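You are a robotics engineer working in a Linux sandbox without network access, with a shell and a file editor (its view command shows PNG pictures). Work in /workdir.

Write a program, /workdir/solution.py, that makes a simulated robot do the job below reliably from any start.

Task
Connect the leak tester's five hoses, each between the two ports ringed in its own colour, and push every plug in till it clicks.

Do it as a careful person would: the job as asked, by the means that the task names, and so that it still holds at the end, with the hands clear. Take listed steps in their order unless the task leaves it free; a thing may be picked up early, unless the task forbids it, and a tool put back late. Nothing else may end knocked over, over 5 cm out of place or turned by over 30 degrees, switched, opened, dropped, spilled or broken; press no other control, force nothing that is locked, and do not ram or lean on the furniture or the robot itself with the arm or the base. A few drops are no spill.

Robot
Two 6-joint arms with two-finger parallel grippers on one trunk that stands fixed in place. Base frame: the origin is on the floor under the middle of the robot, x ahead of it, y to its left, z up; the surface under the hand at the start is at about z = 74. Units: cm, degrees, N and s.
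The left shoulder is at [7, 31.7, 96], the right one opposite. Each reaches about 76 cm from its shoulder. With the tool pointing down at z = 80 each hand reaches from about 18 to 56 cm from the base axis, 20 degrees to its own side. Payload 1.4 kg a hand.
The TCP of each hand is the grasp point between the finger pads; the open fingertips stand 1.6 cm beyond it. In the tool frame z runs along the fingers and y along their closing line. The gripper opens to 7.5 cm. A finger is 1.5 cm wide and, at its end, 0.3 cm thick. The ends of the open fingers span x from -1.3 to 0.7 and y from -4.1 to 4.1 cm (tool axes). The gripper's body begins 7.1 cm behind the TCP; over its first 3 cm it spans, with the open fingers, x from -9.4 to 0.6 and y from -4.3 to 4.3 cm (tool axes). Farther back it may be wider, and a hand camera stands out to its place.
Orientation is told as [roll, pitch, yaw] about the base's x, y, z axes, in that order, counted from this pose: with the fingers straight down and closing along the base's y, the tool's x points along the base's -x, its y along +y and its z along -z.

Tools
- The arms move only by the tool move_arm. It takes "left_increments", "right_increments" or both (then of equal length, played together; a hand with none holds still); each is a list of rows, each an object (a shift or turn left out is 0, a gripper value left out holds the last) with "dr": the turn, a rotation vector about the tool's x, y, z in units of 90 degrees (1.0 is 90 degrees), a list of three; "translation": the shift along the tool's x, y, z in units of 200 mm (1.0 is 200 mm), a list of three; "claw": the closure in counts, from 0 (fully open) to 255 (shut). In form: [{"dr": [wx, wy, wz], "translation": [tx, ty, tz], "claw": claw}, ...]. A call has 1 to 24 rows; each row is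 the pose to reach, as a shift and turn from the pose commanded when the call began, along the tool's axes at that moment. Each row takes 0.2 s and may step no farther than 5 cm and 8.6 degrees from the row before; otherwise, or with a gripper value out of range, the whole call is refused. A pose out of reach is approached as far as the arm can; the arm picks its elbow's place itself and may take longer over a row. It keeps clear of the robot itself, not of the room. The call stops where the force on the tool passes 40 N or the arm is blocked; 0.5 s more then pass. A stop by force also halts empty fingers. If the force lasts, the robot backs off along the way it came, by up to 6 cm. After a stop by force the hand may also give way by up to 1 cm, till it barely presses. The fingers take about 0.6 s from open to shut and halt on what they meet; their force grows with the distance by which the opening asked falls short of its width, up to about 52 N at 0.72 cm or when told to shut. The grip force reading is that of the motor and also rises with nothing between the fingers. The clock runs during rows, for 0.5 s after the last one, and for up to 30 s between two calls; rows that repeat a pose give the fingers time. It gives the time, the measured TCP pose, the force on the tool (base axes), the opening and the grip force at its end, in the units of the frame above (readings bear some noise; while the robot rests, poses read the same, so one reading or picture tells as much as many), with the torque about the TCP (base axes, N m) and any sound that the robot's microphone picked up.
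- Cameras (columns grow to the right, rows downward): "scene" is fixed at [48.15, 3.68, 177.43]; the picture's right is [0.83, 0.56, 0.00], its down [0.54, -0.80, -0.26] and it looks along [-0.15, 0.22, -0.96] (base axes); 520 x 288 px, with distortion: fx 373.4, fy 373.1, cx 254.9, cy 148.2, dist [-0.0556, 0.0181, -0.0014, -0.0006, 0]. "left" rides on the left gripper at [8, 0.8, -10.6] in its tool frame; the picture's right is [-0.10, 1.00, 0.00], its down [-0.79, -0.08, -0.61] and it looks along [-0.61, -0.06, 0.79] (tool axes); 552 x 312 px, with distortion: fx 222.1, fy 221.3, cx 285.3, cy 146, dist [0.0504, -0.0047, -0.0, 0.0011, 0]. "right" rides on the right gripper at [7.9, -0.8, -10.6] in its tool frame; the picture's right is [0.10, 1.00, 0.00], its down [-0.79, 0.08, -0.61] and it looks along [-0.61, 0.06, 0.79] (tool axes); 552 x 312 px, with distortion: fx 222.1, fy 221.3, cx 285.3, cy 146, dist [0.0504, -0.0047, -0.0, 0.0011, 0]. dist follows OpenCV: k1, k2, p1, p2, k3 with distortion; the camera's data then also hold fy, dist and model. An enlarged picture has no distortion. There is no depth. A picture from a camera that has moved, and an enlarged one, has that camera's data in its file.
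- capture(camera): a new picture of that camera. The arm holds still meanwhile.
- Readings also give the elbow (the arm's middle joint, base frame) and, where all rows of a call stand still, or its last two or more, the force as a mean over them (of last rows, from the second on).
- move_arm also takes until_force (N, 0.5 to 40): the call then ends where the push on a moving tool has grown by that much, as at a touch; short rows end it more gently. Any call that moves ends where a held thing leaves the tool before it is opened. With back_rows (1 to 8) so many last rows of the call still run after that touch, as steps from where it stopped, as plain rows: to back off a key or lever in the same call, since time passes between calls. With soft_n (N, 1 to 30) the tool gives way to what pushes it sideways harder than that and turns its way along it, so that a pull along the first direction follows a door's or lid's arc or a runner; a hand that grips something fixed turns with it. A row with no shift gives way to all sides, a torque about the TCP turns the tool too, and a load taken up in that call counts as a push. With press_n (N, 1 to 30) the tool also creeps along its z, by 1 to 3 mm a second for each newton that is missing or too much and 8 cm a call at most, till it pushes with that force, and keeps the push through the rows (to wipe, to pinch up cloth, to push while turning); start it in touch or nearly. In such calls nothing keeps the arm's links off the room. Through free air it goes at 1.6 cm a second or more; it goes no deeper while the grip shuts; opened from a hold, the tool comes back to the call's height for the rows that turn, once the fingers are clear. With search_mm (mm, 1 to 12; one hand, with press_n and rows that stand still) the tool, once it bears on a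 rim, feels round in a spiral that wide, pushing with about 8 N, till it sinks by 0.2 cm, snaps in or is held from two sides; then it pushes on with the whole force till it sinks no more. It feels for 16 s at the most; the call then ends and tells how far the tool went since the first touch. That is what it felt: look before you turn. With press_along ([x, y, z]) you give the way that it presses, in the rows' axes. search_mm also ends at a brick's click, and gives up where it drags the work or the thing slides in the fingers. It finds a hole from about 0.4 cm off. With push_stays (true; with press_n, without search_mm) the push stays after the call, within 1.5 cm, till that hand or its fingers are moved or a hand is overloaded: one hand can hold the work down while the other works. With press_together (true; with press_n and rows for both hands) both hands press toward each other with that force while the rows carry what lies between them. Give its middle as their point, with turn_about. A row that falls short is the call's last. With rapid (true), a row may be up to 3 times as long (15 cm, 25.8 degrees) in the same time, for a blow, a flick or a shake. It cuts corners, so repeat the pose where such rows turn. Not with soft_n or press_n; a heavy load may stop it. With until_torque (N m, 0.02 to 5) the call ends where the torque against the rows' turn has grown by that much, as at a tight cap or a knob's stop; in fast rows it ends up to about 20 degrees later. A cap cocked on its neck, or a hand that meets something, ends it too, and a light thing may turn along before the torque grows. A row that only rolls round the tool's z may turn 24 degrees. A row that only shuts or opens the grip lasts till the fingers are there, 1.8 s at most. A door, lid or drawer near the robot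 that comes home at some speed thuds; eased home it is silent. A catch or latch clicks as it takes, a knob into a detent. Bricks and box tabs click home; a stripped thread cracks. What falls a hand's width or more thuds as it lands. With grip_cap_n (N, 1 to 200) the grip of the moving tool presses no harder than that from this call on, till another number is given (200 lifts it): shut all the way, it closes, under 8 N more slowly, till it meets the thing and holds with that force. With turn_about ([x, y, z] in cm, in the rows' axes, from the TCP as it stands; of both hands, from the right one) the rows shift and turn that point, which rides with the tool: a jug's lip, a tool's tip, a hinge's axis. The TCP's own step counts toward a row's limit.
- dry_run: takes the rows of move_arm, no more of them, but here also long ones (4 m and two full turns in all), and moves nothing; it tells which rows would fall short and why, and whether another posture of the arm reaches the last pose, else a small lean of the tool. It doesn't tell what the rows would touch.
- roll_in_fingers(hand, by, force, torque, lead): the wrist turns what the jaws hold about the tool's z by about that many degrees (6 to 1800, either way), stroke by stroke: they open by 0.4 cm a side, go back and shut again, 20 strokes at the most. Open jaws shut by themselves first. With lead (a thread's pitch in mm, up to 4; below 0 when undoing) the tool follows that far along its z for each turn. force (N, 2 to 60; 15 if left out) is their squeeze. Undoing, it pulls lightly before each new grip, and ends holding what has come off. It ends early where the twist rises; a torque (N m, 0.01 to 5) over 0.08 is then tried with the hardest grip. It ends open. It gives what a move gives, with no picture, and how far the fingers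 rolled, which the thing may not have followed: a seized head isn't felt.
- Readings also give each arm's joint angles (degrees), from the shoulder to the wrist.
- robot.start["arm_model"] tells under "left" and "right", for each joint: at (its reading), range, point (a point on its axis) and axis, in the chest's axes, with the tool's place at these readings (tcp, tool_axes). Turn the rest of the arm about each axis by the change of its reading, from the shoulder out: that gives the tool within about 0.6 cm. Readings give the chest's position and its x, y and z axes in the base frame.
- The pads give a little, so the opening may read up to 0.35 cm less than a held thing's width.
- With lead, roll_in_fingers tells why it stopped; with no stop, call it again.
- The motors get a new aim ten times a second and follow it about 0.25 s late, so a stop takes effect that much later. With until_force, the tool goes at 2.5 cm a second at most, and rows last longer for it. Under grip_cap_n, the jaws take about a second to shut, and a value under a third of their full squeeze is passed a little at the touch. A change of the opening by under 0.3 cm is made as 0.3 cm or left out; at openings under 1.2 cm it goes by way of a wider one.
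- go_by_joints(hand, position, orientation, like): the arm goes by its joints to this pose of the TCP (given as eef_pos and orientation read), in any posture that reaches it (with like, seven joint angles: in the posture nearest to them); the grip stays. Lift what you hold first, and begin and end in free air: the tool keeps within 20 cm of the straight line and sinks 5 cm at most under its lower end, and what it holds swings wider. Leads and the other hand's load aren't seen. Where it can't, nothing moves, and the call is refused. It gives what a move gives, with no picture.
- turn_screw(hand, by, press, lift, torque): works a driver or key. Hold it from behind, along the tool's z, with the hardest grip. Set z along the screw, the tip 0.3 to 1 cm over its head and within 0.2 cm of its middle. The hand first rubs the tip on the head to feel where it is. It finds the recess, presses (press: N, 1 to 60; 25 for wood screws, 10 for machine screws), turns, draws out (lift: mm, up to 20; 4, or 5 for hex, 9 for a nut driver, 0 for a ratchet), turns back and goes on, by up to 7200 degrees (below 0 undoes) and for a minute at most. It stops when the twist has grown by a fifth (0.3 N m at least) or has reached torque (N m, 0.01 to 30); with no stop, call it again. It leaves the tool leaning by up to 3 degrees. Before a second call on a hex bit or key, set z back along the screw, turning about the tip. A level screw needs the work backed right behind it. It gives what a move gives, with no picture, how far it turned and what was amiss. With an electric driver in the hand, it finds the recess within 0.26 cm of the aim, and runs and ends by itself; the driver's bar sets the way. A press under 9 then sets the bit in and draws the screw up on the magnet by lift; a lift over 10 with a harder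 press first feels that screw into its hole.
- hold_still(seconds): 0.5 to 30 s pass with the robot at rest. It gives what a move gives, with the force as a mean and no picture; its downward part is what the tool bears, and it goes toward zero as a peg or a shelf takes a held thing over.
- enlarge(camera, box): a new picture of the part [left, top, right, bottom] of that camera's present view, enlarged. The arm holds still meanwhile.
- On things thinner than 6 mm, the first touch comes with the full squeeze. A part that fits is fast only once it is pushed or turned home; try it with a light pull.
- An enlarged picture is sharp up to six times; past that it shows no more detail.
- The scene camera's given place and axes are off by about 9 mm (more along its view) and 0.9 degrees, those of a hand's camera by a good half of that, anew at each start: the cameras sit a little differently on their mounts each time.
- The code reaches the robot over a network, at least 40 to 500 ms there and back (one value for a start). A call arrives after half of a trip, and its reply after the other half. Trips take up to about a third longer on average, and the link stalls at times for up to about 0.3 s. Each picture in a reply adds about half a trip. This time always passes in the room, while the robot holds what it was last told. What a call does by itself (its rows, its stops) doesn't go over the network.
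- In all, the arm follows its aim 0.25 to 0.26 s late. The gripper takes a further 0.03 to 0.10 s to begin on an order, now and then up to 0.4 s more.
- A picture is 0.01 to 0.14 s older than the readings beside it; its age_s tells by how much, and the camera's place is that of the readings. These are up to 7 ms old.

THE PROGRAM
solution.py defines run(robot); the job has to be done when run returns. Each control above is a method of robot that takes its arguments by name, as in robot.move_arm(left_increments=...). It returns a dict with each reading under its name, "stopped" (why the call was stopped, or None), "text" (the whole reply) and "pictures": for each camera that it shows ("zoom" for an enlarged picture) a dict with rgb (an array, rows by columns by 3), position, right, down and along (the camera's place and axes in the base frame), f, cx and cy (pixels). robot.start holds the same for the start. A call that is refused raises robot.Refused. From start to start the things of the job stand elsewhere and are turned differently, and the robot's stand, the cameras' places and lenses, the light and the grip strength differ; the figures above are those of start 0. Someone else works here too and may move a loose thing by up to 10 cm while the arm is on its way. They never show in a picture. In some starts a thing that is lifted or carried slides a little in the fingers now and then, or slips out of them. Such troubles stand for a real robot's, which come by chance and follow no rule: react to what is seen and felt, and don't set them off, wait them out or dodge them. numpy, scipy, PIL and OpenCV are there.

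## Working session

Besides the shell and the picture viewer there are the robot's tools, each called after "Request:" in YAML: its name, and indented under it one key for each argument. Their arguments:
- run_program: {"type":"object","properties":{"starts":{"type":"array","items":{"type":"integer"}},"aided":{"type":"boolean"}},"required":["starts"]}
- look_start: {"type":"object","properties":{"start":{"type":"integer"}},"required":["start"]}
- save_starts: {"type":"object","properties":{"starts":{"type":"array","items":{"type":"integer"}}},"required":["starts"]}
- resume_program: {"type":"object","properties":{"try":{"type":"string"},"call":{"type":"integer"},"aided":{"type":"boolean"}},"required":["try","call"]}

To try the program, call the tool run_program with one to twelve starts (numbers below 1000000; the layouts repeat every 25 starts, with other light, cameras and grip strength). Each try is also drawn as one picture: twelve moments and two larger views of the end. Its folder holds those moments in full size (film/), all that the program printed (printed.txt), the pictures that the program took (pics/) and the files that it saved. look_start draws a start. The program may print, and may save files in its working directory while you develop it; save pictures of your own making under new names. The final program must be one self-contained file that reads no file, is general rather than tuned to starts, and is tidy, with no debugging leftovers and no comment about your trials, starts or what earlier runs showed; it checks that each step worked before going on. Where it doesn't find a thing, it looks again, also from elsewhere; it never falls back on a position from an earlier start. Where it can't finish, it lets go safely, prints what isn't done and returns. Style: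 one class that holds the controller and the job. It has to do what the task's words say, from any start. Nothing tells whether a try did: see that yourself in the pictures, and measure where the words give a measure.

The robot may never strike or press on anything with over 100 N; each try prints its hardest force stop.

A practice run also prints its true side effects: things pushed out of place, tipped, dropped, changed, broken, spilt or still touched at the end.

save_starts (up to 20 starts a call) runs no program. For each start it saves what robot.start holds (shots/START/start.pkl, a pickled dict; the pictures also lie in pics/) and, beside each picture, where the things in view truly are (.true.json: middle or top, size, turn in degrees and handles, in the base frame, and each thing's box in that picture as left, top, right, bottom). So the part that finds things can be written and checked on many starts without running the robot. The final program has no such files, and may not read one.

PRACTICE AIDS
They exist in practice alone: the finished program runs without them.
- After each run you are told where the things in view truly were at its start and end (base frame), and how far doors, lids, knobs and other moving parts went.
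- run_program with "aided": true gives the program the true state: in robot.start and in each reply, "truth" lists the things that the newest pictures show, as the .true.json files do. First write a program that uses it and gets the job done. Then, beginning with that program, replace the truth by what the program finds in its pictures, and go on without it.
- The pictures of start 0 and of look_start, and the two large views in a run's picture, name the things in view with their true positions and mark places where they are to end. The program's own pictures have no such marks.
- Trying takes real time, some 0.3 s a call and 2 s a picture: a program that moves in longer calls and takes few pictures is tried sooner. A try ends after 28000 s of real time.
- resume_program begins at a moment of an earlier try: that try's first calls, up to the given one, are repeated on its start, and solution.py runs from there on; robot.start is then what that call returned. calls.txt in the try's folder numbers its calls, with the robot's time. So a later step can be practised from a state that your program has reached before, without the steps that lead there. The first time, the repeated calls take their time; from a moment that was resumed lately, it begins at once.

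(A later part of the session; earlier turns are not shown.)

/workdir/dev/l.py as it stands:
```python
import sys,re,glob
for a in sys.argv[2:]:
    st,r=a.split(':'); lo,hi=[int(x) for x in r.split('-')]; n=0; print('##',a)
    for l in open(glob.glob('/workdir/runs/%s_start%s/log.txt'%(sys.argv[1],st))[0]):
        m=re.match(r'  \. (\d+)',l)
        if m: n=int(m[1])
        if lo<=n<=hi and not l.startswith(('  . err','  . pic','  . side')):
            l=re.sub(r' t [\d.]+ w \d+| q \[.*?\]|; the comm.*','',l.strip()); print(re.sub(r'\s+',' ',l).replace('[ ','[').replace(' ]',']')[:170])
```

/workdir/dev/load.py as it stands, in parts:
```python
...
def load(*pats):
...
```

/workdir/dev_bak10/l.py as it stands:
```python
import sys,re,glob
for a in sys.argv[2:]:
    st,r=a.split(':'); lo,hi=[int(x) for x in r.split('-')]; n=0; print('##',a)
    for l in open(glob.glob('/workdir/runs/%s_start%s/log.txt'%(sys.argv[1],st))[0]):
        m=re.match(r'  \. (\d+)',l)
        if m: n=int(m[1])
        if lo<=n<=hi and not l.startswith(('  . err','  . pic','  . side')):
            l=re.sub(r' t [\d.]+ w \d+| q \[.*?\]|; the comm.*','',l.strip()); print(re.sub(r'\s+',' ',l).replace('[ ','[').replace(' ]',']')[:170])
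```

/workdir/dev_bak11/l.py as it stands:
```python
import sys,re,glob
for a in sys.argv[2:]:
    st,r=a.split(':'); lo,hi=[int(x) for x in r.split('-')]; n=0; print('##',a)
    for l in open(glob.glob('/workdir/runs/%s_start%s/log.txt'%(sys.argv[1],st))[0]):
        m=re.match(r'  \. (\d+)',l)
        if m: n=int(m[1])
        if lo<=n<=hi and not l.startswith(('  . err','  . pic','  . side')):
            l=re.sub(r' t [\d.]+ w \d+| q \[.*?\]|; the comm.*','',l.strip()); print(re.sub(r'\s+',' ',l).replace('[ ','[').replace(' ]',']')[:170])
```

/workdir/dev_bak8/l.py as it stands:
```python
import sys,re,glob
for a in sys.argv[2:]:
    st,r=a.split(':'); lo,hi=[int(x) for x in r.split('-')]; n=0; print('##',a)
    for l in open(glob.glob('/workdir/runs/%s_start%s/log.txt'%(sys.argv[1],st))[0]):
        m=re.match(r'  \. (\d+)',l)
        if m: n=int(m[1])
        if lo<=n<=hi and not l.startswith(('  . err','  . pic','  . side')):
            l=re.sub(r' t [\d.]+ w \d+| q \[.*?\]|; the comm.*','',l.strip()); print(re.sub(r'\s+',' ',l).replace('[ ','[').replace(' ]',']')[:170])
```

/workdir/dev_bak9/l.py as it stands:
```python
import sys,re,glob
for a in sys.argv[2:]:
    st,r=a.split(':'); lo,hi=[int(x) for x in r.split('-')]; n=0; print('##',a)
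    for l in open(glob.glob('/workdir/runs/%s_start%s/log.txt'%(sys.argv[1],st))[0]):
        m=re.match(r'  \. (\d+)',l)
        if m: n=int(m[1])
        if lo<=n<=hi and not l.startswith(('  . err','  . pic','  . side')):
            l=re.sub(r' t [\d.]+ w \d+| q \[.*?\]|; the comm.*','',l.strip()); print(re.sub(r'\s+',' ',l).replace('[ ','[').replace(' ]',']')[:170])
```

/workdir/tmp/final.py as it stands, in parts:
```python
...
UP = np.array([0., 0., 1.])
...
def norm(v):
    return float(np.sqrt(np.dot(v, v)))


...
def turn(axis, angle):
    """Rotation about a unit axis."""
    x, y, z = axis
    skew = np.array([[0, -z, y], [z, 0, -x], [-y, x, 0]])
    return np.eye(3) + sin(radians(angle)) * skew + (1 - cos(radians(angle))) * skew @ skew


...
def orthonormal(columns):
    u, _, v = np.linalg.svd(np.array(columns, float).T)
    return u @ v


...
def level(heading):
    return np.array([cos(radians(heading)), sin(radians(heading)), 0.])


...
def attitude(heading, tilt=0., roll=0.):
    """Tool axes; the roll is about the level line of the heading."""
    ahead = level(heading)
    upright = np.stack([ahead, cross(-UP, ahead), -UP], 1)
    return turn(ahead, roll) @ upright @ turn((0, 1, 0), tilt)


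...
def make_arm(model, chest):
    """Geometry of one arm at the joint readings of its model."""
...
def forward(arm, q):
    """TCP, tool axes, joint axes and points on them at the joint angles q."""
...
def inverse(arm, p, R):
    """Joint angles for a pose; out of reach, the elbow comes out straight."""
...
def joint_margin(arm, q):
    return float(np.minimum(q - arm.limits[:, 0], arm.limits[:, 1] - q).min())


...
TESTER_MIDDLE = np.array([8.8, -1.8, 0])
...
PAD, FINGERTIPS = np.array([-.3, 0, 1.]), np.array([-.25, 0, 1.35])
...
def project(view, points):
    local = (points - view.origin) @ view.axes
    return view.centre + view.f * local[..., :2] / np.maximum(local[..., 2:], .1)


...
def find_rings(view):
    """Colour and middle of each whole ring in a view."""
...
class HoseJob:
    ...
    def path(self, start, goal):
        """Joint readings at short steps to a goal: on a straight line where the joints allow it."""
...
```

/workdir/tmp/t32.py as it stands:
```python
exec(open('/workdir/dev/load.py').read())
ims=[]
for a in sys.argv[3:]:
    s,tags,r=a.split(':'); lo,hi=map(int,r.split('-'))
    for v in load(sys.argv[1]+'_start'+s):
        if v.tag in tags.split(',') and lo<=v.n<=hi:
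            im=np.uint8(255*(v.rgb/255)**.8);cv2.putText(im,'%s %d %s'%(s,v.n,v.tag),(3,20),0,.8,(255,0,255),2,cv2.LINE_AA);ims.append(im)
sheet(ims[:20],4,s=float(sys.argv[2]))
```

View /workdir/tmp/b.png

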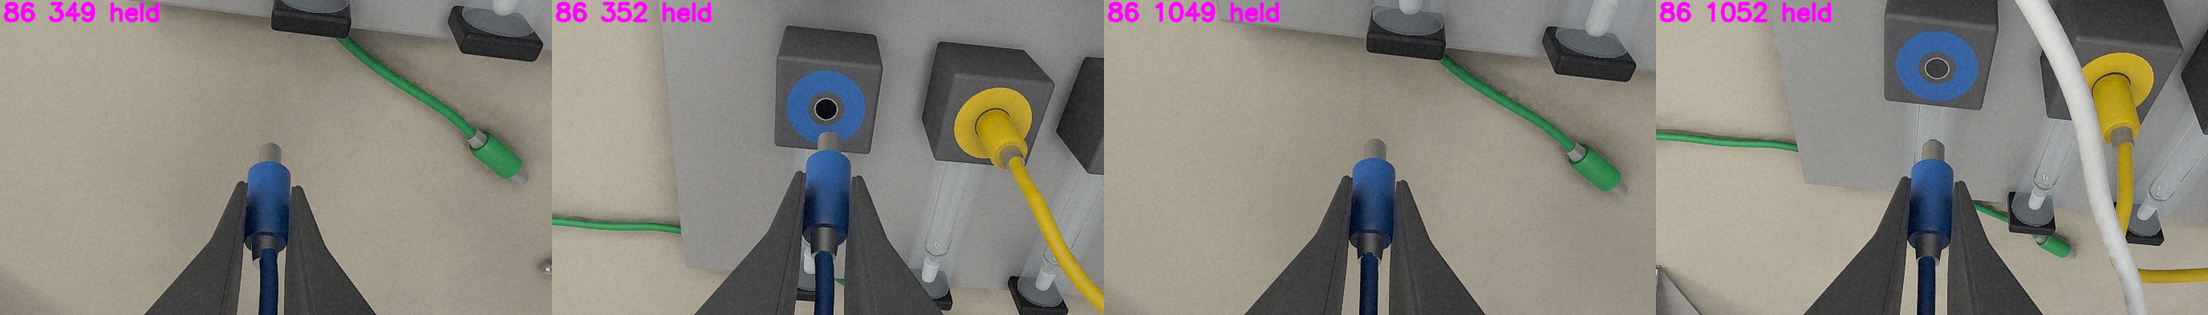

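View /workdir/tmp/a.png

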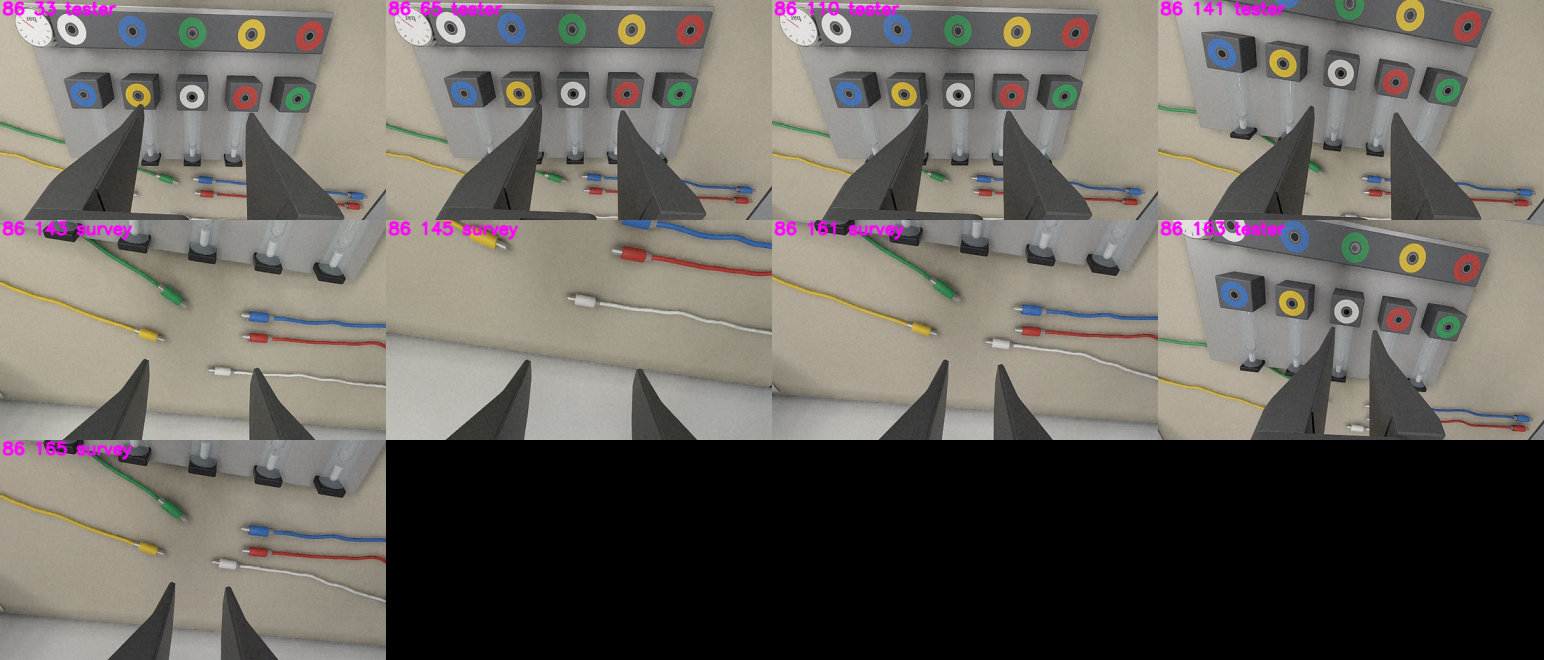

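```bash
cd /workdir; for s in 120 76 83 84 89 93 86; do echo "## $s"; grep -E '^(pull|room|follow)' runs/038_start$s/log.txt | head -24 | sed 's/(array.*//; s/  */ /g' | tr '\n' ';'; echo; done | cut -c1-900; python3 dev/l.py 038 120:66-143 | grep -E 'pinch|TROUBLE|stray|held back|^\. (7[5-9]|8[0-4])' | cut -c1-160; python3 tmp/t32.py 038 .7 120:survey,pinch:60-143
```

```text
## 120
room [3.99 4.55] 4.4 ;pull 21 [-0.76 0.34 0.23];pull 24 [-1.2 0.34 0.27];pull 24 [-2.14 0.37 0.36];pull 24 [-3.16 0.37 0.39];pull 24 [-3.94 0.37 0.39];pull 27 [-4.34 0.39 0.38];follow [-2.39 -0.61 5.58] 9;room [2.78 1.29] 2.1626650500743283 ;pull 21 [-0.73 -0.26 0.25];pull 24 [-1.23 -0.35 0.29];pull 24 [-2.09 -0.42 0.32];pull 24 [-2.91 -0.44 0.33];pull 27 [-3.24 -0.43 0.33];follow [-1.56 0.48 -4.35] 9;room [0.19 0.3 ] 0.49287605000236745 ;room [0.19 0.3 ] 0.49287605000236745 ;room [0.19 0.3 ] 0.49287605000236745 ;room [0.19 0.3 ] 0.49287605000236745 ;room [0.19 0.3 ] 0.49287605000236745 ;
## 76
room [3.12 4.32] 4.4 ;pull 21 [-0.81 -0.03 0.17];pull 21 [-1.85 0.07 0.21];pull 21 [-2.51 0.14 0.21];pull 24 [-2.93 0.2 0.24];pull 24 [-3.76 0.19 0.26];pull 24 [-4.32 0.25 0.24];follow [-2.45 -0.47 5.94] 7;room [1.72 0.75] 2.1242029825085673 ;pull 21 [-0.37 0.03 0.17];pull 24 [-0.37 0.02 0.16];pull 27 [-0.38 -0.02 0.18];pull 30 [-0.39 -0.01 0.17];pull 33 [-0.38 -0.03 0.18];pull 36 [-0.4 -0.02 0.18];room [1.72 0.75] 2.1242029825085673 ;pull 21 [-0.34 0. 0.18];pull 24 [-0.35 -0. 0.16];pull 27 [-0.35 -0.02 0.17];pull 30 [-0.37 -0.04 0.17];pull 33 [-0.39 -0.05 0.18];pull 36 [-0.43 -0.02 0.17];room [1.72 0.75] 2.1242029825085673 ;pull 21 [-0.37 0.03 0.19];
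## 83
room [4.36 4.51] 4.4 ;pull 21 [-0.76 0.17 0.27];pull 24 [-0.86 0.18 0.33];pull 27 [-0.91 0.2 0.36];pull 30 [-1. 0.2 0.32];pull 33 [-1.01 0.24 0.35];pull 36 [-1.01 0.25 0.37];follow [-0.43 -0.17 0.71] 10;room [4.06 3.95] 3.994554217049454 ;pull 18 [-1.22 -0.14 0.18];pull 21 [-1.42 -0.11 0.18];pull 24 [-1.73 -0.12 0.24];pull 24 [-2.4 -0.08 0.26];pull 24 [-3.02 -0.11 0.26];pull 24 [-3.64 -0.05 0.29];pull 27 [-3.84 -0. 0.29];follow [-1.91 0.54 -5.62] 7;room [1.43 3.37] 1.8547187807809218 ;pull 18 [-0.85 0.23 0.28];pull 21 [-1.19 0.31 0.24];pull 21 [-1.83 0.34 0.27];pull 24 [-2.3 0.42 0.31];pull 24 [-3.25 0.45 0.33];follow [-1.76 -0.34 4.09] 8;
## 84
room [3.07 5.17] 4.4 ;pull 21 [-0.74 0.08 0.25];pull 21 [-1.48 0.19 0.3 ];pull 24 [-1.9 0.22 0.3 ];pull 24 [-2.85 0.33 0.37];pull 24 [-3.8 0.42 0.38];pull 24 [-4.61 0.49 0.4 ];pull 27 [-5.09 0.55 0.4 ];follow [-2.76 -0.39 7.04] 7;room [1.32 0.85] 1.846759735161255 ;pull 21 [-0.54 -0.05 0.18];pull 24 [-0.59 -0.03 0.15];pull 27 [-0.61 -0.02 0.16];pull 30 [-0.61 -0.02 0.16];pull 33 [-0.61 -0.02 0.16];pull 36 [-0.62 -0.02 0.16];room [1.32 0.85] 1.846759735161255 ;pull 21 [-0.54 0.02 0.16];pull 24 [-0.56 -0.03 0.16];pull 27 [-0.56 -0.03 0.15];pull 30 [-0.58 -0.04 0.15];pull 33 [-0.59 -0.03 0.15];pull 36 [-0.6 -0.04 0.15];room [1.32 0.85] 1.846759735161255 ;
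## 89
room [4.77 4.14] 4.4 ;pull 21 [-0.61 0.02 0.19];pull 24 [-1.13 0.01 0.21];pull 24 [-2.03 -0.06 0.3 ];pull 24 [-2.79 -0.07 0.31];pull 24 [-3.55 -0.02 0.35];pull 24 [-4.16 0.03 0.36];pull 27 [-4.35 0.02 0.32];pull 30 [-4.56 0.05 0.31];follow [-2.29 0.56 -6.46] 6;room [1.48 3.22] 1.8621618875487576 ;pull 21 [-0.76 0.1 0.24];pull 21 [-1.45 0.15 0.28];pull 24 [-1.92 0.22 0.25];pull 24 [-2.91 0.25 0.3 ];pull 24 [-3.41 0.29 0.27];follow [-1.77 -0.5 4.42] 9;room [0.25 0.38] 0.2755257131295137 ;room [0.25 0.38] 0.2755257131295137 ;room [0.25 0.38] 0.2755257131295137 ;
## 93
room [4.2 5.03] 4.4 ;pull 21 [-0.48 0.05 0.23];pull 24 [-0.91 0.1 0.27];pull 24 [-1.59 0.22 0.29];pull 24 [-2.34 0.21 0.34];pull 24 [-3.28 0.26 0.29];pull 24 [-4.03 0.32 0.31];pull 24 [-4.9 0.36 0.34];follow [-2.75 -0.53 6.87] 8;room [2.85 1.17] 1.814836116962753 ;pull 21 [-0.6 -0.02 0.17];pull 24 [-0.93 -0.07 0.2 ];pull 24 [-1.85 -0.17 0.22];pull 24 [-2.57 -0.21 0.22];pull 24 [-3.15 -0.25 0.22];follow [-1.69 0.38 -4.32] 10;room [0.11 0.01] 0.047070541698435164 ;
## 86
room [5.54 3.64] 4.4 ;pull 18 [-1.75 -0.64 0.38];pull 21 [-1.82 -0.61 0.36];pull 24 [-1.93 -0.66 0.39];pull 27 [-1.99 -0.69 0.36];room [5.54 3.64] 4.4 ;follow [-0.11 -0.78 -0.27] 10;room [5.37 3.56] 4.212592808506402 ;pull 18 [-1.64 -0.64 0.5 ];pull 21 [-1.72 -0.6 0.43];pull 24 [-1.84 -0.61 0.37];pull 27 [-1.88 -0.66 0.43];room [5.37 3.56] 4.212592808506402 ;room [5.37 3.56] 4.212592808506402 ;follow [-0.01 -0.85 -0.43] 10;room [5.25 3.61] 3.913374977031702 ;pull 18 [-1.54 -0.56 0.47];pull 21 [-1.62 -0.53 0.45];pull 24 [-1.74 -0.56 0.39];pull 27 [-1.79 -0.61 0.44];room [5.25 3.61] 3.913374977031702 ;follow [-2.71 -0.38 -8.32] 7;room [0.98 2.38] -0.2917875069593103 ;
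strays [(68, 'white')]
. 76 pad [48.08 16.09 -2.08] lag [-0.1 0.1 0.] F [-2.2, -0.3, 0.9] op 2.79 right joints allow a turn about the tool's z of: [10.0, 0.0]
. 77 pad [47.97 16.37 -1.78] lag [-0.1 -0.2 0.2] F [-21.0, -6.2, 7.6] op 2.75 right joints allow a turn about the tool's z of: [10.0, 0.0]
. 78 pad [47.27 15.75 -3.05] lag [-0.9 -0.2 -1.2] F [-31.6, -8.5, 8.8] op 2.75 right joints allow a turn about the tool's z of: [10.0, 0.0]
. 81 pad [48.13 16.28 -3.4] lag [0.1 -0.2 0.4] F [-2.7, -1.1, 0.8] op 2.79 right joints allow a turn about the tool's z of: [10.0, 0.0]
. 82 pad [48.44 16.35 -2.64] lag [1.2 -0. 2.8] F [-10.5, -3.3, 5.8] op 2.79 right joints allow a turn about the tool's z of: [10.0, 0.0]
pinch white [47.71 16.72 -4.2] 40 aside -1.38 [-0.82 -0.22 1.09] shift [-7.44 -4.11 0.]
. 84 pad [47.7 16.25 -4.1] lag [0.5 -0.1 1.3] F [-8.6, -2.7, 3.7] op 0.0 right joints allow a turn about the tool's z of: [10.0, 0.0]
pinched 0.0
TROUBLE the white hose was missed
strays [(69, 'white')]
TROUBLE the white hose has moved
strays [(69, 'white')]
TROUBLE the white hose has moved
strays [(68, 'white')]
pinch white [51.28 -3.98 -4.2] 45 aside 0.04 [0.55 -0.1 1.22] shift [-8.5 0.04 0.]
pinched 0.0
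TROUBLE the white hose was missed
strays [(69, 'white')]
TROUBLE the arm stopped: stopped in row 2 (right hand): the force on the tool passed its limit at 40 N (the readings are from after the stop)
```

View /workdir/tmp/a.png

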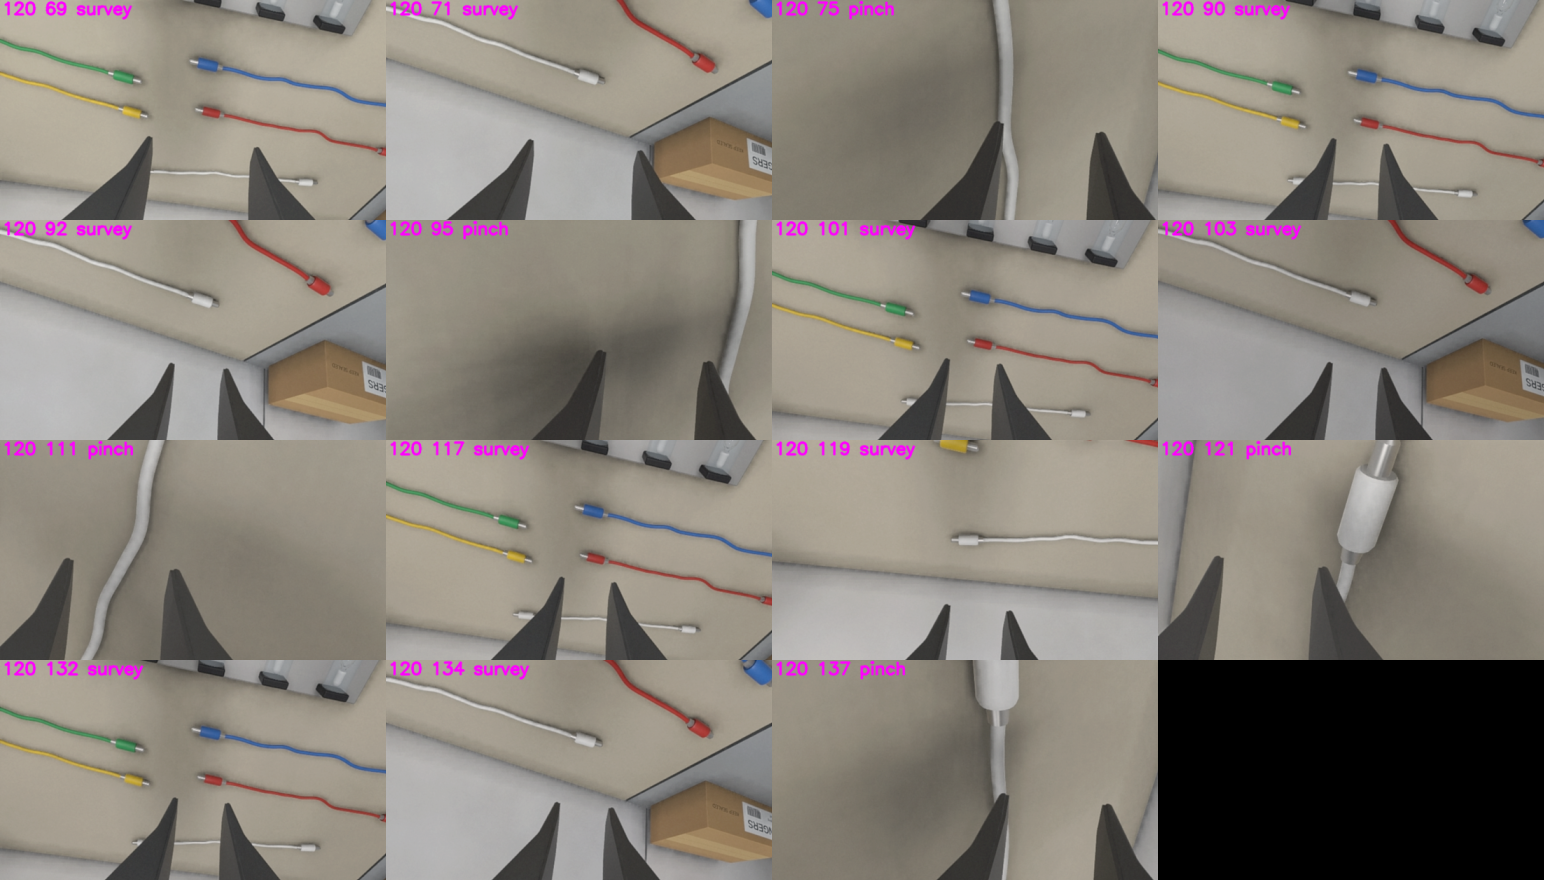

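```bash
cd /workdir; sed -n 30,140p dev/geo.py; cat dev/load.py
```

```text
    return np.asarray(v, float) / max(norm(v), 1e-9)


def cross(a, b):
    return np.array([a[1] * b[2] - a[2] * b[1], a[2] * b[0] - a[0] * b[2], a[0] * b[1] - a[1] * b[0]])


def wrap(angle):
    return (angle + 180) % 360 - 180


def turn(axis, angle):
    """Rotation about a unit axis."""
    x, y, z = axis
    skew = np.array([[0, -z, y], [z, 0, -x], [-y, x, 0]])
    return np.eye(3) + sin(radians(angle)) * skew + (1 - cos(radians(angle))) * skew @ skew


def from_vector(v):
    return turn(unit(v), norm(v))


def to_vector(rotation):
    return Rotation.from_matrix(rotation).as_rotvec(degrees=True)


def orthonormal(columns):
    u, _, v = np.linalg.svd(np.array(columns, float).T)
    return u @ v


def swing(axis, a, b):
    """Signed angle about an axis from a to b."""
    return degrees(atan2(axis @ cross(a, b), a @ b - (a @ axis) * (b @ axis)))


def level(heading):
    return np.array([cos(radians(heading)), sin(radians(heading)), 0.])


def bearing(v):
    return degrees(atan2(v[1], v[0]))


def attitude(heading, tilt=0., roll=0.):
    """Tool axes; the roll is about the level line of the heading."""
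    ahead = level(heading)
    upright = np.stack([ahead, cross(-UP, ahead), -UP], 1)
    return turn(ahead, roll) @ upright @ turn((0, 1, 0), tilt)


# -------------------------------------------------------------- kinematics

def make_arm(model, chest):
    """Geometry of one arm at the joint readings of its model."""
    joints = [j for j, axis in enumerate(model['axis']) if any(axis)]
    at, limits, points, axes = (np.array(model[key], float)[joints] for key in ('at', 'range', 'point', 'axis'))
    axes /= np.linalg.norm(axes, axis=1)[:, None]
    points += chest
    upper, fore = points[2] - points[1], points[3] - points[2]
    bend = swing(axes[1], upper, fore)
    limits[2, 0] = at[2] - bend + 10
    return SimpleNamespace(at=at, limits=limits, points=points, axes=axes, upper=upper, fore=fore, bend=bend,
                           wrist=points[5] + axes[5] * ((points[4] - points[5]) @ axes[5]),
                           tcp=np.array(model['tcp']) + chest, tool=orthonormal(model['tool_axes']))


def forward(arm, q):
    """TCP, tool axes, joint axes and points on them at the joint angles q."""
    rotation, shift, axes, points = np.eye(3), np.zeros(3), [], []
    for axis, point, angle in zip(arm.axes, arm.points, q - arm.at):
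        axes.append(rotation @ axis)
        points.append(rotation @ point + shift)
        rotation = rotation @ turn(axis, angle)
        shift = points[-1] - rotation @ point
    return rotation @ arm.tcp + shift, rotation @ arm.tool, np.array(axes), np.array(points)


def inverse(arm, p, R):
    """Joint angles for a pose; out of reach, the elbow comes out straight."""
    axes, points, pitch_axis = arm.axes, arm.points, arm.axes[1]
    whole = R @ arm.tool.T
    wrist = p + whole @ (arm.wrist - arm.tcp)
    pan = swing(axes[0], arm.wrist - points[0], wrist - points[0])
    undo = turn(axes[0], -pan)
    wrist, whole = points[0] + undo @ (wrist - points[0]), undo @ whole
    last = whole @ axes[5]
    side = degrees(asin(np.clip(last @ pitch_axis, -1, 1)) - asin(axes[5] @ pitch_axis))
    side *= np.sign(pitch_axis @ cross(axes[4], axes[5]))
    pitch = swing(pitch_axis, turn(axes[4], side) @ axes[5], last)
    lead = turn(pitch_axis, pitch)
    spin = swing(axes[5], arm.tool[:, 0], (lead @ turn(axes[4], side)).T @ whole @ arm.tool[:, 0])
    span = wrist - lead @ (arm.wrist - points[3]) - points[1]
    a, b = norm(arm.upper), norm(arm.fore)
    elbow = degrees(acos(np.clip((span @ span - a * a - b * b) / (2 * a * b), -1, 1))) - arm.bend
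    shoulder = swing(pitch_axis, arm.upper + turn(pitch_axis, elbow) @ arm.fore, span)
    return wrap(arm.at + [pan, shoulder, elbow, pitch - shoulder - elbow, side, spin])


def within_limits(arm, q):
    """The nearest joint angles that the arm allows; at full stretch the tool keeps its attitude."""
    lowest, highest = (arm.limits + [.5, -.5]).T
    return np.clip(q + max(lowest[2] - q[2], 0) * np.array([0, -.5, 1, -.5, 0, 0]), lowest, highest)


def joint_margin(arm, q):
    return float(np.minimum(q - arm.limits[:, 0], arm.limits[:, 1] - q).min())
import sys,glob,json,pickle,re,os,time
exec(''.join(open('/workdir/dev/'+f).read() for f in ('geo.py','parts.py','see.py','plug.py') if os.path.exists('/workdir/dev/'+f)))
np.set_printoptions(precision=2,suppress=True,linewidth=170)
def load(*pats):
    out=[]
    for pat in pats:
      for d in sorted(glob.glob('/workdir/runs/'+pat+'/data.pkl')):
        f=open(d,'rb')
        while True:
            try: v=SimpleNamespace(**pickle.load(f))
            except EOFError: break
            v.rgb=np.float32(v.rgb);v.run=d.split('/')[-2];out.append(v)
    return out
def sheet(ims,cols,out='/workdir/tmp/a.png',s=1):
    ims=[cv2.resize(np.uint8(np.clip(i,0,255)),None,fx=s,fy=s,interpolation=cv2.INTER_AREA) for i in ims]
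    ims=[i[...,::-1] if i.ndim==3 else np.dstack([i]*3) for i in ims]
    h=max(i.shape[0] for i in ims);w=max(i.shape[1] for i in ims);M=np.zeros(((len(ims)+cols-1)//cols*h,cols*w,3),np.uint8)
    for k,i in enumerate(ims): M[k//cols*h:k//cols*h+i.shape[0],k%cols*w:k%cols*w+i.shape[1]]=i
    cv2.imwrite(out,M)
def each(*pats):
    for pat in pats:
      for d in sorted(glob.glob('/workdir/runs/'+pat+'/data.pkl')):
        f=open(d,'rb')
        while True:
            try: v=SimpleNamespace(**pickle.load(f))
            except EOFError: break
            v.rgb=np.float32(v.rgb);v.run=d.split('/')[-2];yield v
```

```bash
cd /workdir; cat > tmp/t50.py <<'EOF'
exec(open('/workdir/dev/load.py').read())
for d in sorted(glob.glob('/workdir/runs/03[78]_*')):
    log=open(d+'/log.txt').read()
    m=re.search(r'calibrated \[(.*?)\] \(array\(\[(.*?)\]\), np.float64\((.*?)\)\) rms (.*)',log,re.S if 0 else 0)
    f=open(d+'/data.pkl','rb'); v=pickle.load(f)
    t=[x for x in v['truth'] if x.get('name')=='leak tester']
    if not m: print(d,'none'); continue
    o=np.array(m[2].split(','),float)
    if t:
        t=t[0]; yaw=t['turn']+90 if 'turn' in t else [t[k] for k in t if 'turn' in k][0]+90
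        tr=np.array(t['middle'])-turn(UP,yaw)@TESTER_MIDDLE
        print(d[-12:],'est-true',(o-tr)[:2],'z',o[2],'dyaw',round(float(m[3])-yaw,1),'off',np.array(m[1].split(),float)[:6],'rms',m[4][:4])
    else: print(d[-12:],o)
st=pickle.load(open(sorted(glob.glob('/workdir/shots/*/start.pkl'))[0],'rb'))
arm=make_arm(st['arm_model']['right'],np.array(st['chest position']))
print(arm.points[:3],arm.limits,norm(arm.upper),norm(arm.fore))
for s in range(0,70,5):
    R=turn(level(90),-s)@attitude(90) 
    if R[0,2]<0: R=turn(level(90),s)@attitude(90)
    best=0
    for r in np.arange(50,80,.1):
        p=np.r_[arm.points[0][:2]+[r,0],74.3]-R@FINGERTIPS
        if joint_margin(arm,inverse(arm,p,R))>0: best=r
    print(s,round(best,1),end='; ')
EOF
python3 tmp/t50.py
```

```text
Traceback (most recent call last):
  File "/workdir/tmp/t50.py", line 10, in <module>
    t=t[0]; yaw=t['turn']+90 if 'turn' in t else [t[k] for k in t if 'turn' in k][0]+90
                                                 ~~~~~~~~~~~~~~~~~~~~~~~~~~~~~~~~^^^
IndexError: list index out of range
```

```bash
cd /workdir; python3 - <<'EOF'
import pickle
v=pickle.load(open('/workdir/runs/038_start86/data.pkl','rb'))
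print([x for x in v['truth'] if 'leak' in str(x)][:1])
EOF
```

```text
[{'name': 'leak tester', 'centre': [43.4, -28.6, 76.9], 'size': [40.0, 23.6, 5.6], 'yaw': -83.0, 'tilt': 0, 'foot_top_z': [74.0, 79.8]}]
```

```bash
cd /workdir; sed -i "s/yaw=t\['turn'\].*/yaw=t['yaw']+90/; s/t\['middle'\]/t['centre']/" tmp/t50.py; python3 tmp/t50.py
```

```text
/037_start50 est-true [-0.09  0.07] z 78.75 dyaw 0.4 off [-0.    0.11  0.08 -0.97 -0.12 -0.41] rms 0.24
/037_start52 est-true [-1.48 -0.59] z 78.78 dyaw -0.5 off [ 0.    0.3   0.67  1.83 -2.04  2.03] rms 2.52
/037_start53 est-true [0.43 0.38] z 78.57 dyaw -0.2 off [-0.    0.26  0.43 -2.59  0.54 -1.89] rms 0.36
/037_start59 est-true [-0.01 -0.17] z 78.61 dyaw -0.5 off [ 0.    0.25  0.62 -1.81 -0.53  0.04] rms 0.37
/037_start60 est-true [-0.51 -0.4 ] z 78.66 dyaw -0.8 off [ 0.    0.22  0.2  -0.03 -1.9   2.57] rms 0.27
/037_start61 est-true [-2.37  0.15] z 78.65 dyaw -2.2 off [-0.    0.47  0.75  3.78 -0.6  -0.91] rms 0.35
/037_start63 est-true [-1.66  0.16] z 78.66 dyaw 0.9 off [0.   0.16 0.98 1.54 1.67 1.04] rms 0.36
/037_start64 est-true [0.27 0.6 ] z 78.63 dyaw 0.8 off [-0.    0.16  0.3  -2.03  2.09 -0.79] rms 0.33
/037_start66 est-true [-1.03  0.16] z 78.68 dyaw -0.1 off [-0.    0.25  0.46  0.56  0.65 -0.6 ] rms 0.38
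/037_start68 est-true [-0.02  0.01] z 78.62 dyaw 0.5 off [ 0.    0.1   0.21 -1.16 -0.31  0.04] rms 0.33
/037_start71 est-true [ 0.86 -0.43] z 78.48 dyaw 0.5 off [-0.    0.12  0.36 -3.57 -2.29 -0.12] rms 2.19
/037_start95 est-true [-2.25  0.18] z 78.69 dyaw -0.4 off [-0.    0.22  1.05  3.04 -0.78 -1.27] rms 0.37
038_start120 est-true [-2.22  0.23] z 78.59 dyaw -1.5 off [-0.    0.16  1.12  2.97 -0.66 -0.91] rms 0.37
/038_start75 est-true [-0.16  0.11] z 78.8 dyaw -0.3 off [-0.    0.24  0.06 -0.88 -0.1  -1.21] rms 0.21
/038_start76 est-true [ 0.57 -0.04] z 78.65 dyaw 0.7 off [-0.    0.16  0.06 -2.44 -0.23  0.  ] rms 0.33
/038_start83 est-true [-0.51  0.35] z 78.72 dyaw -0.4 off [ 0.    0.42  0.35 -0.32 -0.62  2.36] rms 0.36
/038_start84 est-true [ 0.08 -0.13] z 78.48 dyaw -0.7 off [ 0.    0.24  0.8  -2.24 -0.58  0.39] rms 0.40
/038_start85 est-true [-0.52 -0.44] z 78.74 dyaw -0.9 off [ 0.    0.06  0.2   0.1  -1.97  1.51] rms 1.89
/038_start86 est-true [-2.32  0.2 ] z 78.65 dyaw -1.8 off [-0.    0.25  0.71  3.91 -0.78 -1.18] rms 2.52
/038_start88 est-true [-1.66  0.21] z 78.7 dyaw 0.3 off [0.   0.27 0.93 1.51 1.76 0.46] rms 0.35
/038_start89 est-true [0.13 0.61] z 78.53 dyaw -0.3 off [-0.    0.22  0.47 -1.96  2.   -1.58] rms 0.43
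/038_start92 est-true [0.33 0.12] z 78.63 dyaw 0.3 off [-0.    0.14  0.03 -2.19  0.87 -0.27] rms 0.23
/038_start93 est-true [0.09 0.08] z 78.63 dyaw 0.7 off [ 0.    0.    0.25 -1.34 -0.49 -0.37] rms 0.43
/038_start97 est-true [-0.44  0.08] z 78.74 dyaw -0.1 off [ 0.    0.06  0.07 -0.16  0.84  1.65] rms 0.26
[[  6.   -30.    91.92]
 [  7.19 -28.39  96.01]
 [ 16.42 -15.9  117.36]] [[-148.    173.  ]
 [ -88.    118.  ]
 [  23.74  175.  ]
 [ -88.     88.  ]
 [   2.    178.  ]
 [-118.    118.  ]] 26.401051115438577 25.22494598606705
0 53.1; 5 55.3; 10 57.5; 15 59.7; 20 61.9; 25 63.9; 30 65.9; 35 67.8; 40 69.5; 45 71.0; 50 72.4; 55 73.5; 60 74.4; 65 75.0; 
```

```bash
cd /workdir; ls runs/038_start86 | head; ls runs/038_start86/pics | head -30; cat runs/038_start86/pics/$(ls runs/038_start86/pics | grep json | sed -n 6p); head -30 runs/038_start86/calls.txt | cut -c1-150; grep -n -B1 -A0 '^calib' runs/038_start86/log.txt | head -8; ls shots | tr '\n' ' '; grep -n "def find_rings" -A42 dev/see.py
```

```text
calls.txt
data.pkl
film
film.png
log.txt
pics
printed.txt
solution.py
state_1007.pkl
state_1067.pkl
000_left.json
000_left.png
000_right.json
000_right.png
000_scene.json
000_scene.png
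008_zoom.json
008_zoom.png
013_zoom.json
013_zoom.png
016_zoom.json
016_zoom.png
018_zoom.json
018_zoom.png
020_zoom.json
020_zoom.png
023_zoom.json
023_zoom.png
025_zoom.json
025_zoom.png
028_zoom.json
028_zoom.png
030_zoom.json
030_zoom.png
032_zoom.json
032_zoom.png
035_zoom.json
035_zoom.png
037_zoom.json
037_zoom.png
{"position": [34.55, -27.86, 103.24], "right": [-0.0974, 0.9952, 0.0149], "down": [0.8772, 0.0788, 0.4736], "along": [0.4701, 0.0592, -0.8806], "f": 228.3, "cx": 285.0, "cy": 147.4, "age_s": 0.067}1 0.8 s go_by_joints
2 3.5 s move_arm
3 4.3 s go_by_joints
4 7.0 s move_arm
5 7.9 s go_by_joints
6 10.4 s move_arm
7 10.5 s enlarge
8 13.2 s move_arm
9 14.0 s go_by_joints
10 16.5 s move_arm
11 16.7 s enlarge
12 18.8 s move_arm
13 19.0 s enlarge
14 20.5 s move_arm
15 20.7 s enlarge
16 22.6 s move_arm
17 22.8 s enlarge
18 26.0 s move_arm
19 26.1 s enlarge
20 28.5 s move_arm
21 28.9 s enlarge
22 31.3 s move_arm
23 31.5 s enlarge
24 33.7 s move_arm
25 33.8 s enlarge
26 36.0 s move_arm
27 36.1 s enlarge
28 38.5 s move_arm
29 38.7 s enlarge
30 41.1 s move_arm
25-  . pic 17
26:calib 180 15 0 10
--
29-  . pic 19
30:calib 110 20 0 5
--
33-  . pic 21
34:calib 110 0 -20 4
0 1 10 11 12 13 14 15 16 17 18 19 2 20 21 22 23 24 25 26 27 28 29 3 30 31 32 33 34 35 36 37 38 39 4 5 6 7 8 9 99:def find_rings(view):
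100-    """Colour and middle of each whole ring in a view."""
101-    found = []
102-    around = np.linspace(0, 2 * np.pi, 40, endpoint=False)
103-    for colour, (middle, (a, b), angle) in spot_rings(view.rgb):
104-        spokes = np.c_[a / 2 * np.cos(around), b / 2 * np.sin(around)] @ turn(UP, angle)[:2, :2].T
105-        normals = spokes / np.linalg.norm(spokes, axis=1)[:, None]
106-        offsets, _ = find_edges(view.rgb, middle + spokes, normals, 2)
107-        rim = middle + spokes + normals * offsets[:, None]
108-        if rays(view, rim)[:, 2].max() < -.2:
109-            place, share = ring_middle(view, rim)
110-            if share > .6:
111-                found.append((colour, place))
112-    return found
113-
114-
115-def circle(middle, radius, count=40):
116-    return middle + radius * np.array([level(h) for h in np.linspace(0, 360, count, endpoint=False)])
117-
118-
119-def fit_tester(rings):
120-    """Origin, yaw and port colours of the tester, if the rings show enough of it."""
121-    if len(rings) < 6:
122-        return None
123-    places = np.array([place for _, place in rings])
124-    steps = [b - a for a, b in product(places, places) if abs(b[0] - a[0]) < 3.5 and 5 < b[1] - a[1] < 9]
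125-    if len(steps) < 4:
126-        return None
127-    yaw = bearing(np.sum(steps, 0)) - 90
128-    local = places @ turn(UP, yaw)
129-    if np.ptp(local[:, 0]) < 5 or np.ptp(local[:, 1]) < 3.5 * PITCH:
130-        return None
131-    keys = [(int(x > (local[:, 0].min() + local[:, 0].max()) / 2), round(4 * (y - local[:, 1].min()) / np.ptp(local[:, 1])))
132-            for x, y, _ in local]
133-    model = np.array([PORTS[key] for key in keys]) @ turn(UP, yaw).T
134-    origin = (places - model).mean(0)
135-    ports = {(key[0], colour): key for key, (colour, _) in zip(keys, rings)}
136-    if len(set(ports.values())) < len(rings) or np.abs(places - model - origin)[:, :2].max() > 2.5:
137-        return None
138-    return origin, yaw, ports
139-
140-
141-def fit_ring(view, colour, middle):
```

```bash
cd /workdir; cat > tmp/t51.py <<'EOF'
exec(open('/workdir/dev/load.py').read())
out={}
for d in sorted(glob.glob('/workdir/runs/03[5678]_*')):
    if not os.path.exists(d+'/log.txt'): continue
    n=int(d.split('start')[-1]); lines=open(d+'/log.txt').read().split('\n')
    if not any(l.startswith('calibrated') for l in lines): continue
    side=[l.split()[1] for l in lines if l.startswith('search')][-1]
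    st=pickle.load(open('/workdir/shots/%d/start.pkl'%(n%25),'rb'))
    arm=make_arm(st['arm_model'][side],np.array(st['chest position']))
    pics=sorted(glob.glob(d+'/pics/*_zoom.json'),key=lambda f:int(f.split('/')[-1].split('_')[0]))
    v=pickle.load(open(d+'/data.pkl','rb'))
    t=[x for x in v['truth'] if x.get('name')=='leak tester']
    if not t: continue
    t=t[0]; yaw=t['yaw']+90; tr=np.array(t['centre'])-turn(UP,yaw)@TESTER_MIDDLE; tr[2]=78.6+t['centre'][2]-76.85
    k=-1; S=[]
    for i,l in enumerate(lines):
        if l.startswith('  . err'): q=np.array(l.split()[-6:],float)
        if l.startswith('  . pic'): k+=1
        if l.startswith('calibrated'): break
        if l.startswith('calib '):
            j=json.load(open(pics[k])); rgb=np.float32(cv2.imread(pics[k][:-4]+'png')[...,::-1])
            p,R=forward(arm,q)[:2]
            view=SimpleNamespace(rgb=rgb,f=j['f'],centre=np.array([j['cx'],j['cy']]),origin=np.array(j['position']),axes=orthonormal([j['right'],j['down'],j['along']]))
            rings=find_rings(view)
            shot=SimpleNamespace(f=view.f,centre=view.centre,origin=R.T@(view.origin-p),axes=R.T@view.axes)
            S.append((q,shot,rings,project(view,np.array([r[1] for r in rings]))))
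    out[d.split('/')[-1]]=dict(S=S,arm=arm,truth=(tr,yaw),ports=None,side=side,tester=v['tester'])
    print(d[-12:],side,len(S),np.std([s[1].origin for s in S],0),S[0][1].origin,flush=True)
pickle.dump(out,open('/workdir/tmp/calib.pkl','wb'))
EOF
python3 tmp/t51.py | tail -50
```

```text
/035_start20 right 10 [0.03 0.03 0.02] [  7.97  -0.83 -10.68]
/035_start21 left 8 [0.03 0.04 0.02] [  7.88   0.81 -10.67]
/035_start24 left 6 [0.04 0.03 0.01] [  7.97   0.86 -10.63]
/035_start25 left 8 [0.04 0.04 0.02] [  7.9    0.81 -10.66]
/035_start35 left 9 [0.03 0.04 0.02] [  7.88   0.74 -10.68]
/035_start36 right 8 [0.02 0.02 0.03] [  7.92  -0.79 -10.67]
/035_start45 right 10 [0.03 0.03 0.02] [  8.    -0.86 -10.74]
/035_start70 right 10 [0.04 0.04 0.02] [  7.91  -0.79 -10.76]
/037_start50 left 8 [0.04 0.03 0.02] [  7.95   0.7  -10.63]
/037_start52 left 11 [0.05 0.03 0.02] [  8.02   0.83 -10.61]
/037_start53 left 11 [0.04 0.03 0.03] [  7.98   0.71 -10.6 ]
/037_start59 left 11 [0.05 0.04 0.03] [  7.85   0.72 -10.66]
/037_start60 left 9 [0.04 0.04 0.03] [  7.9    0.71 -10.63]
/037_start61 right 8 [0.01 0.01 0.02] [  7.96  -0.82 -10.69]
/037_start63 left 11 [0.04 0.03 0.02] [  7.91   0.83 -10.66]
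/037_start64 left 10 [0.03 0.04 0.02] [  7.99   0.79 -10.63]
/037_start66 left 9 [0.03 0.05 0.03] [  7.86   0.76 -10.66]
/037_start68 right 8 [0.04 0.04 0.03] [  7.92  -0.76 -10.75]
/037_start71 left 9 [0.05 0.04 0.03] [  7.91   0.89 -10.62]
/037_start95 right 10 [0.02 0.02 0.02] [  8.01  -0.73 -10.72]
038_start120 right 10 [0.01 0.04 0.01] [  8.02  -0.79 -10.69]
/038_start75 left 8 [0.04 0.03 0.03] [  7.94   0.72 -10.6 ]
/038_start76 left 11 [0.03 0.05 0.03] [  8.02   0.74 -10.59]
/038_start83 right 9 [0.02 0.02 0.03] [  7.94  -0.77 -10.61]
/038_start84 left 11 [0.05 0.02 0.02] [  7.96   0.82 -10.62]
/038_start85 left 10 [0.04 0.03 0.03] [  8.     0.83 -10.61]
/038_start86 right 8 [0.06 0.03 0.03] [  7.91  -0.79 -10.61]
/038_start88 left 11 [0.03 0.03 0.03] [  7.96   0.83 -10.64]
/038_start89 left 9 [0.04 0.03 0.01] [  7.98   0.71 -10.63]
/038_start92 left 8 [0.05 0.04 0.02] [  7.92   0.69 -10.67]
/038_start93 right 8 [0.02 0.03 0.01] [  7.98  -0.79 -10.66]
/038_start97 left 8 [0.03 0.03 0.02] [  8.03   0.75 -10.62]
```

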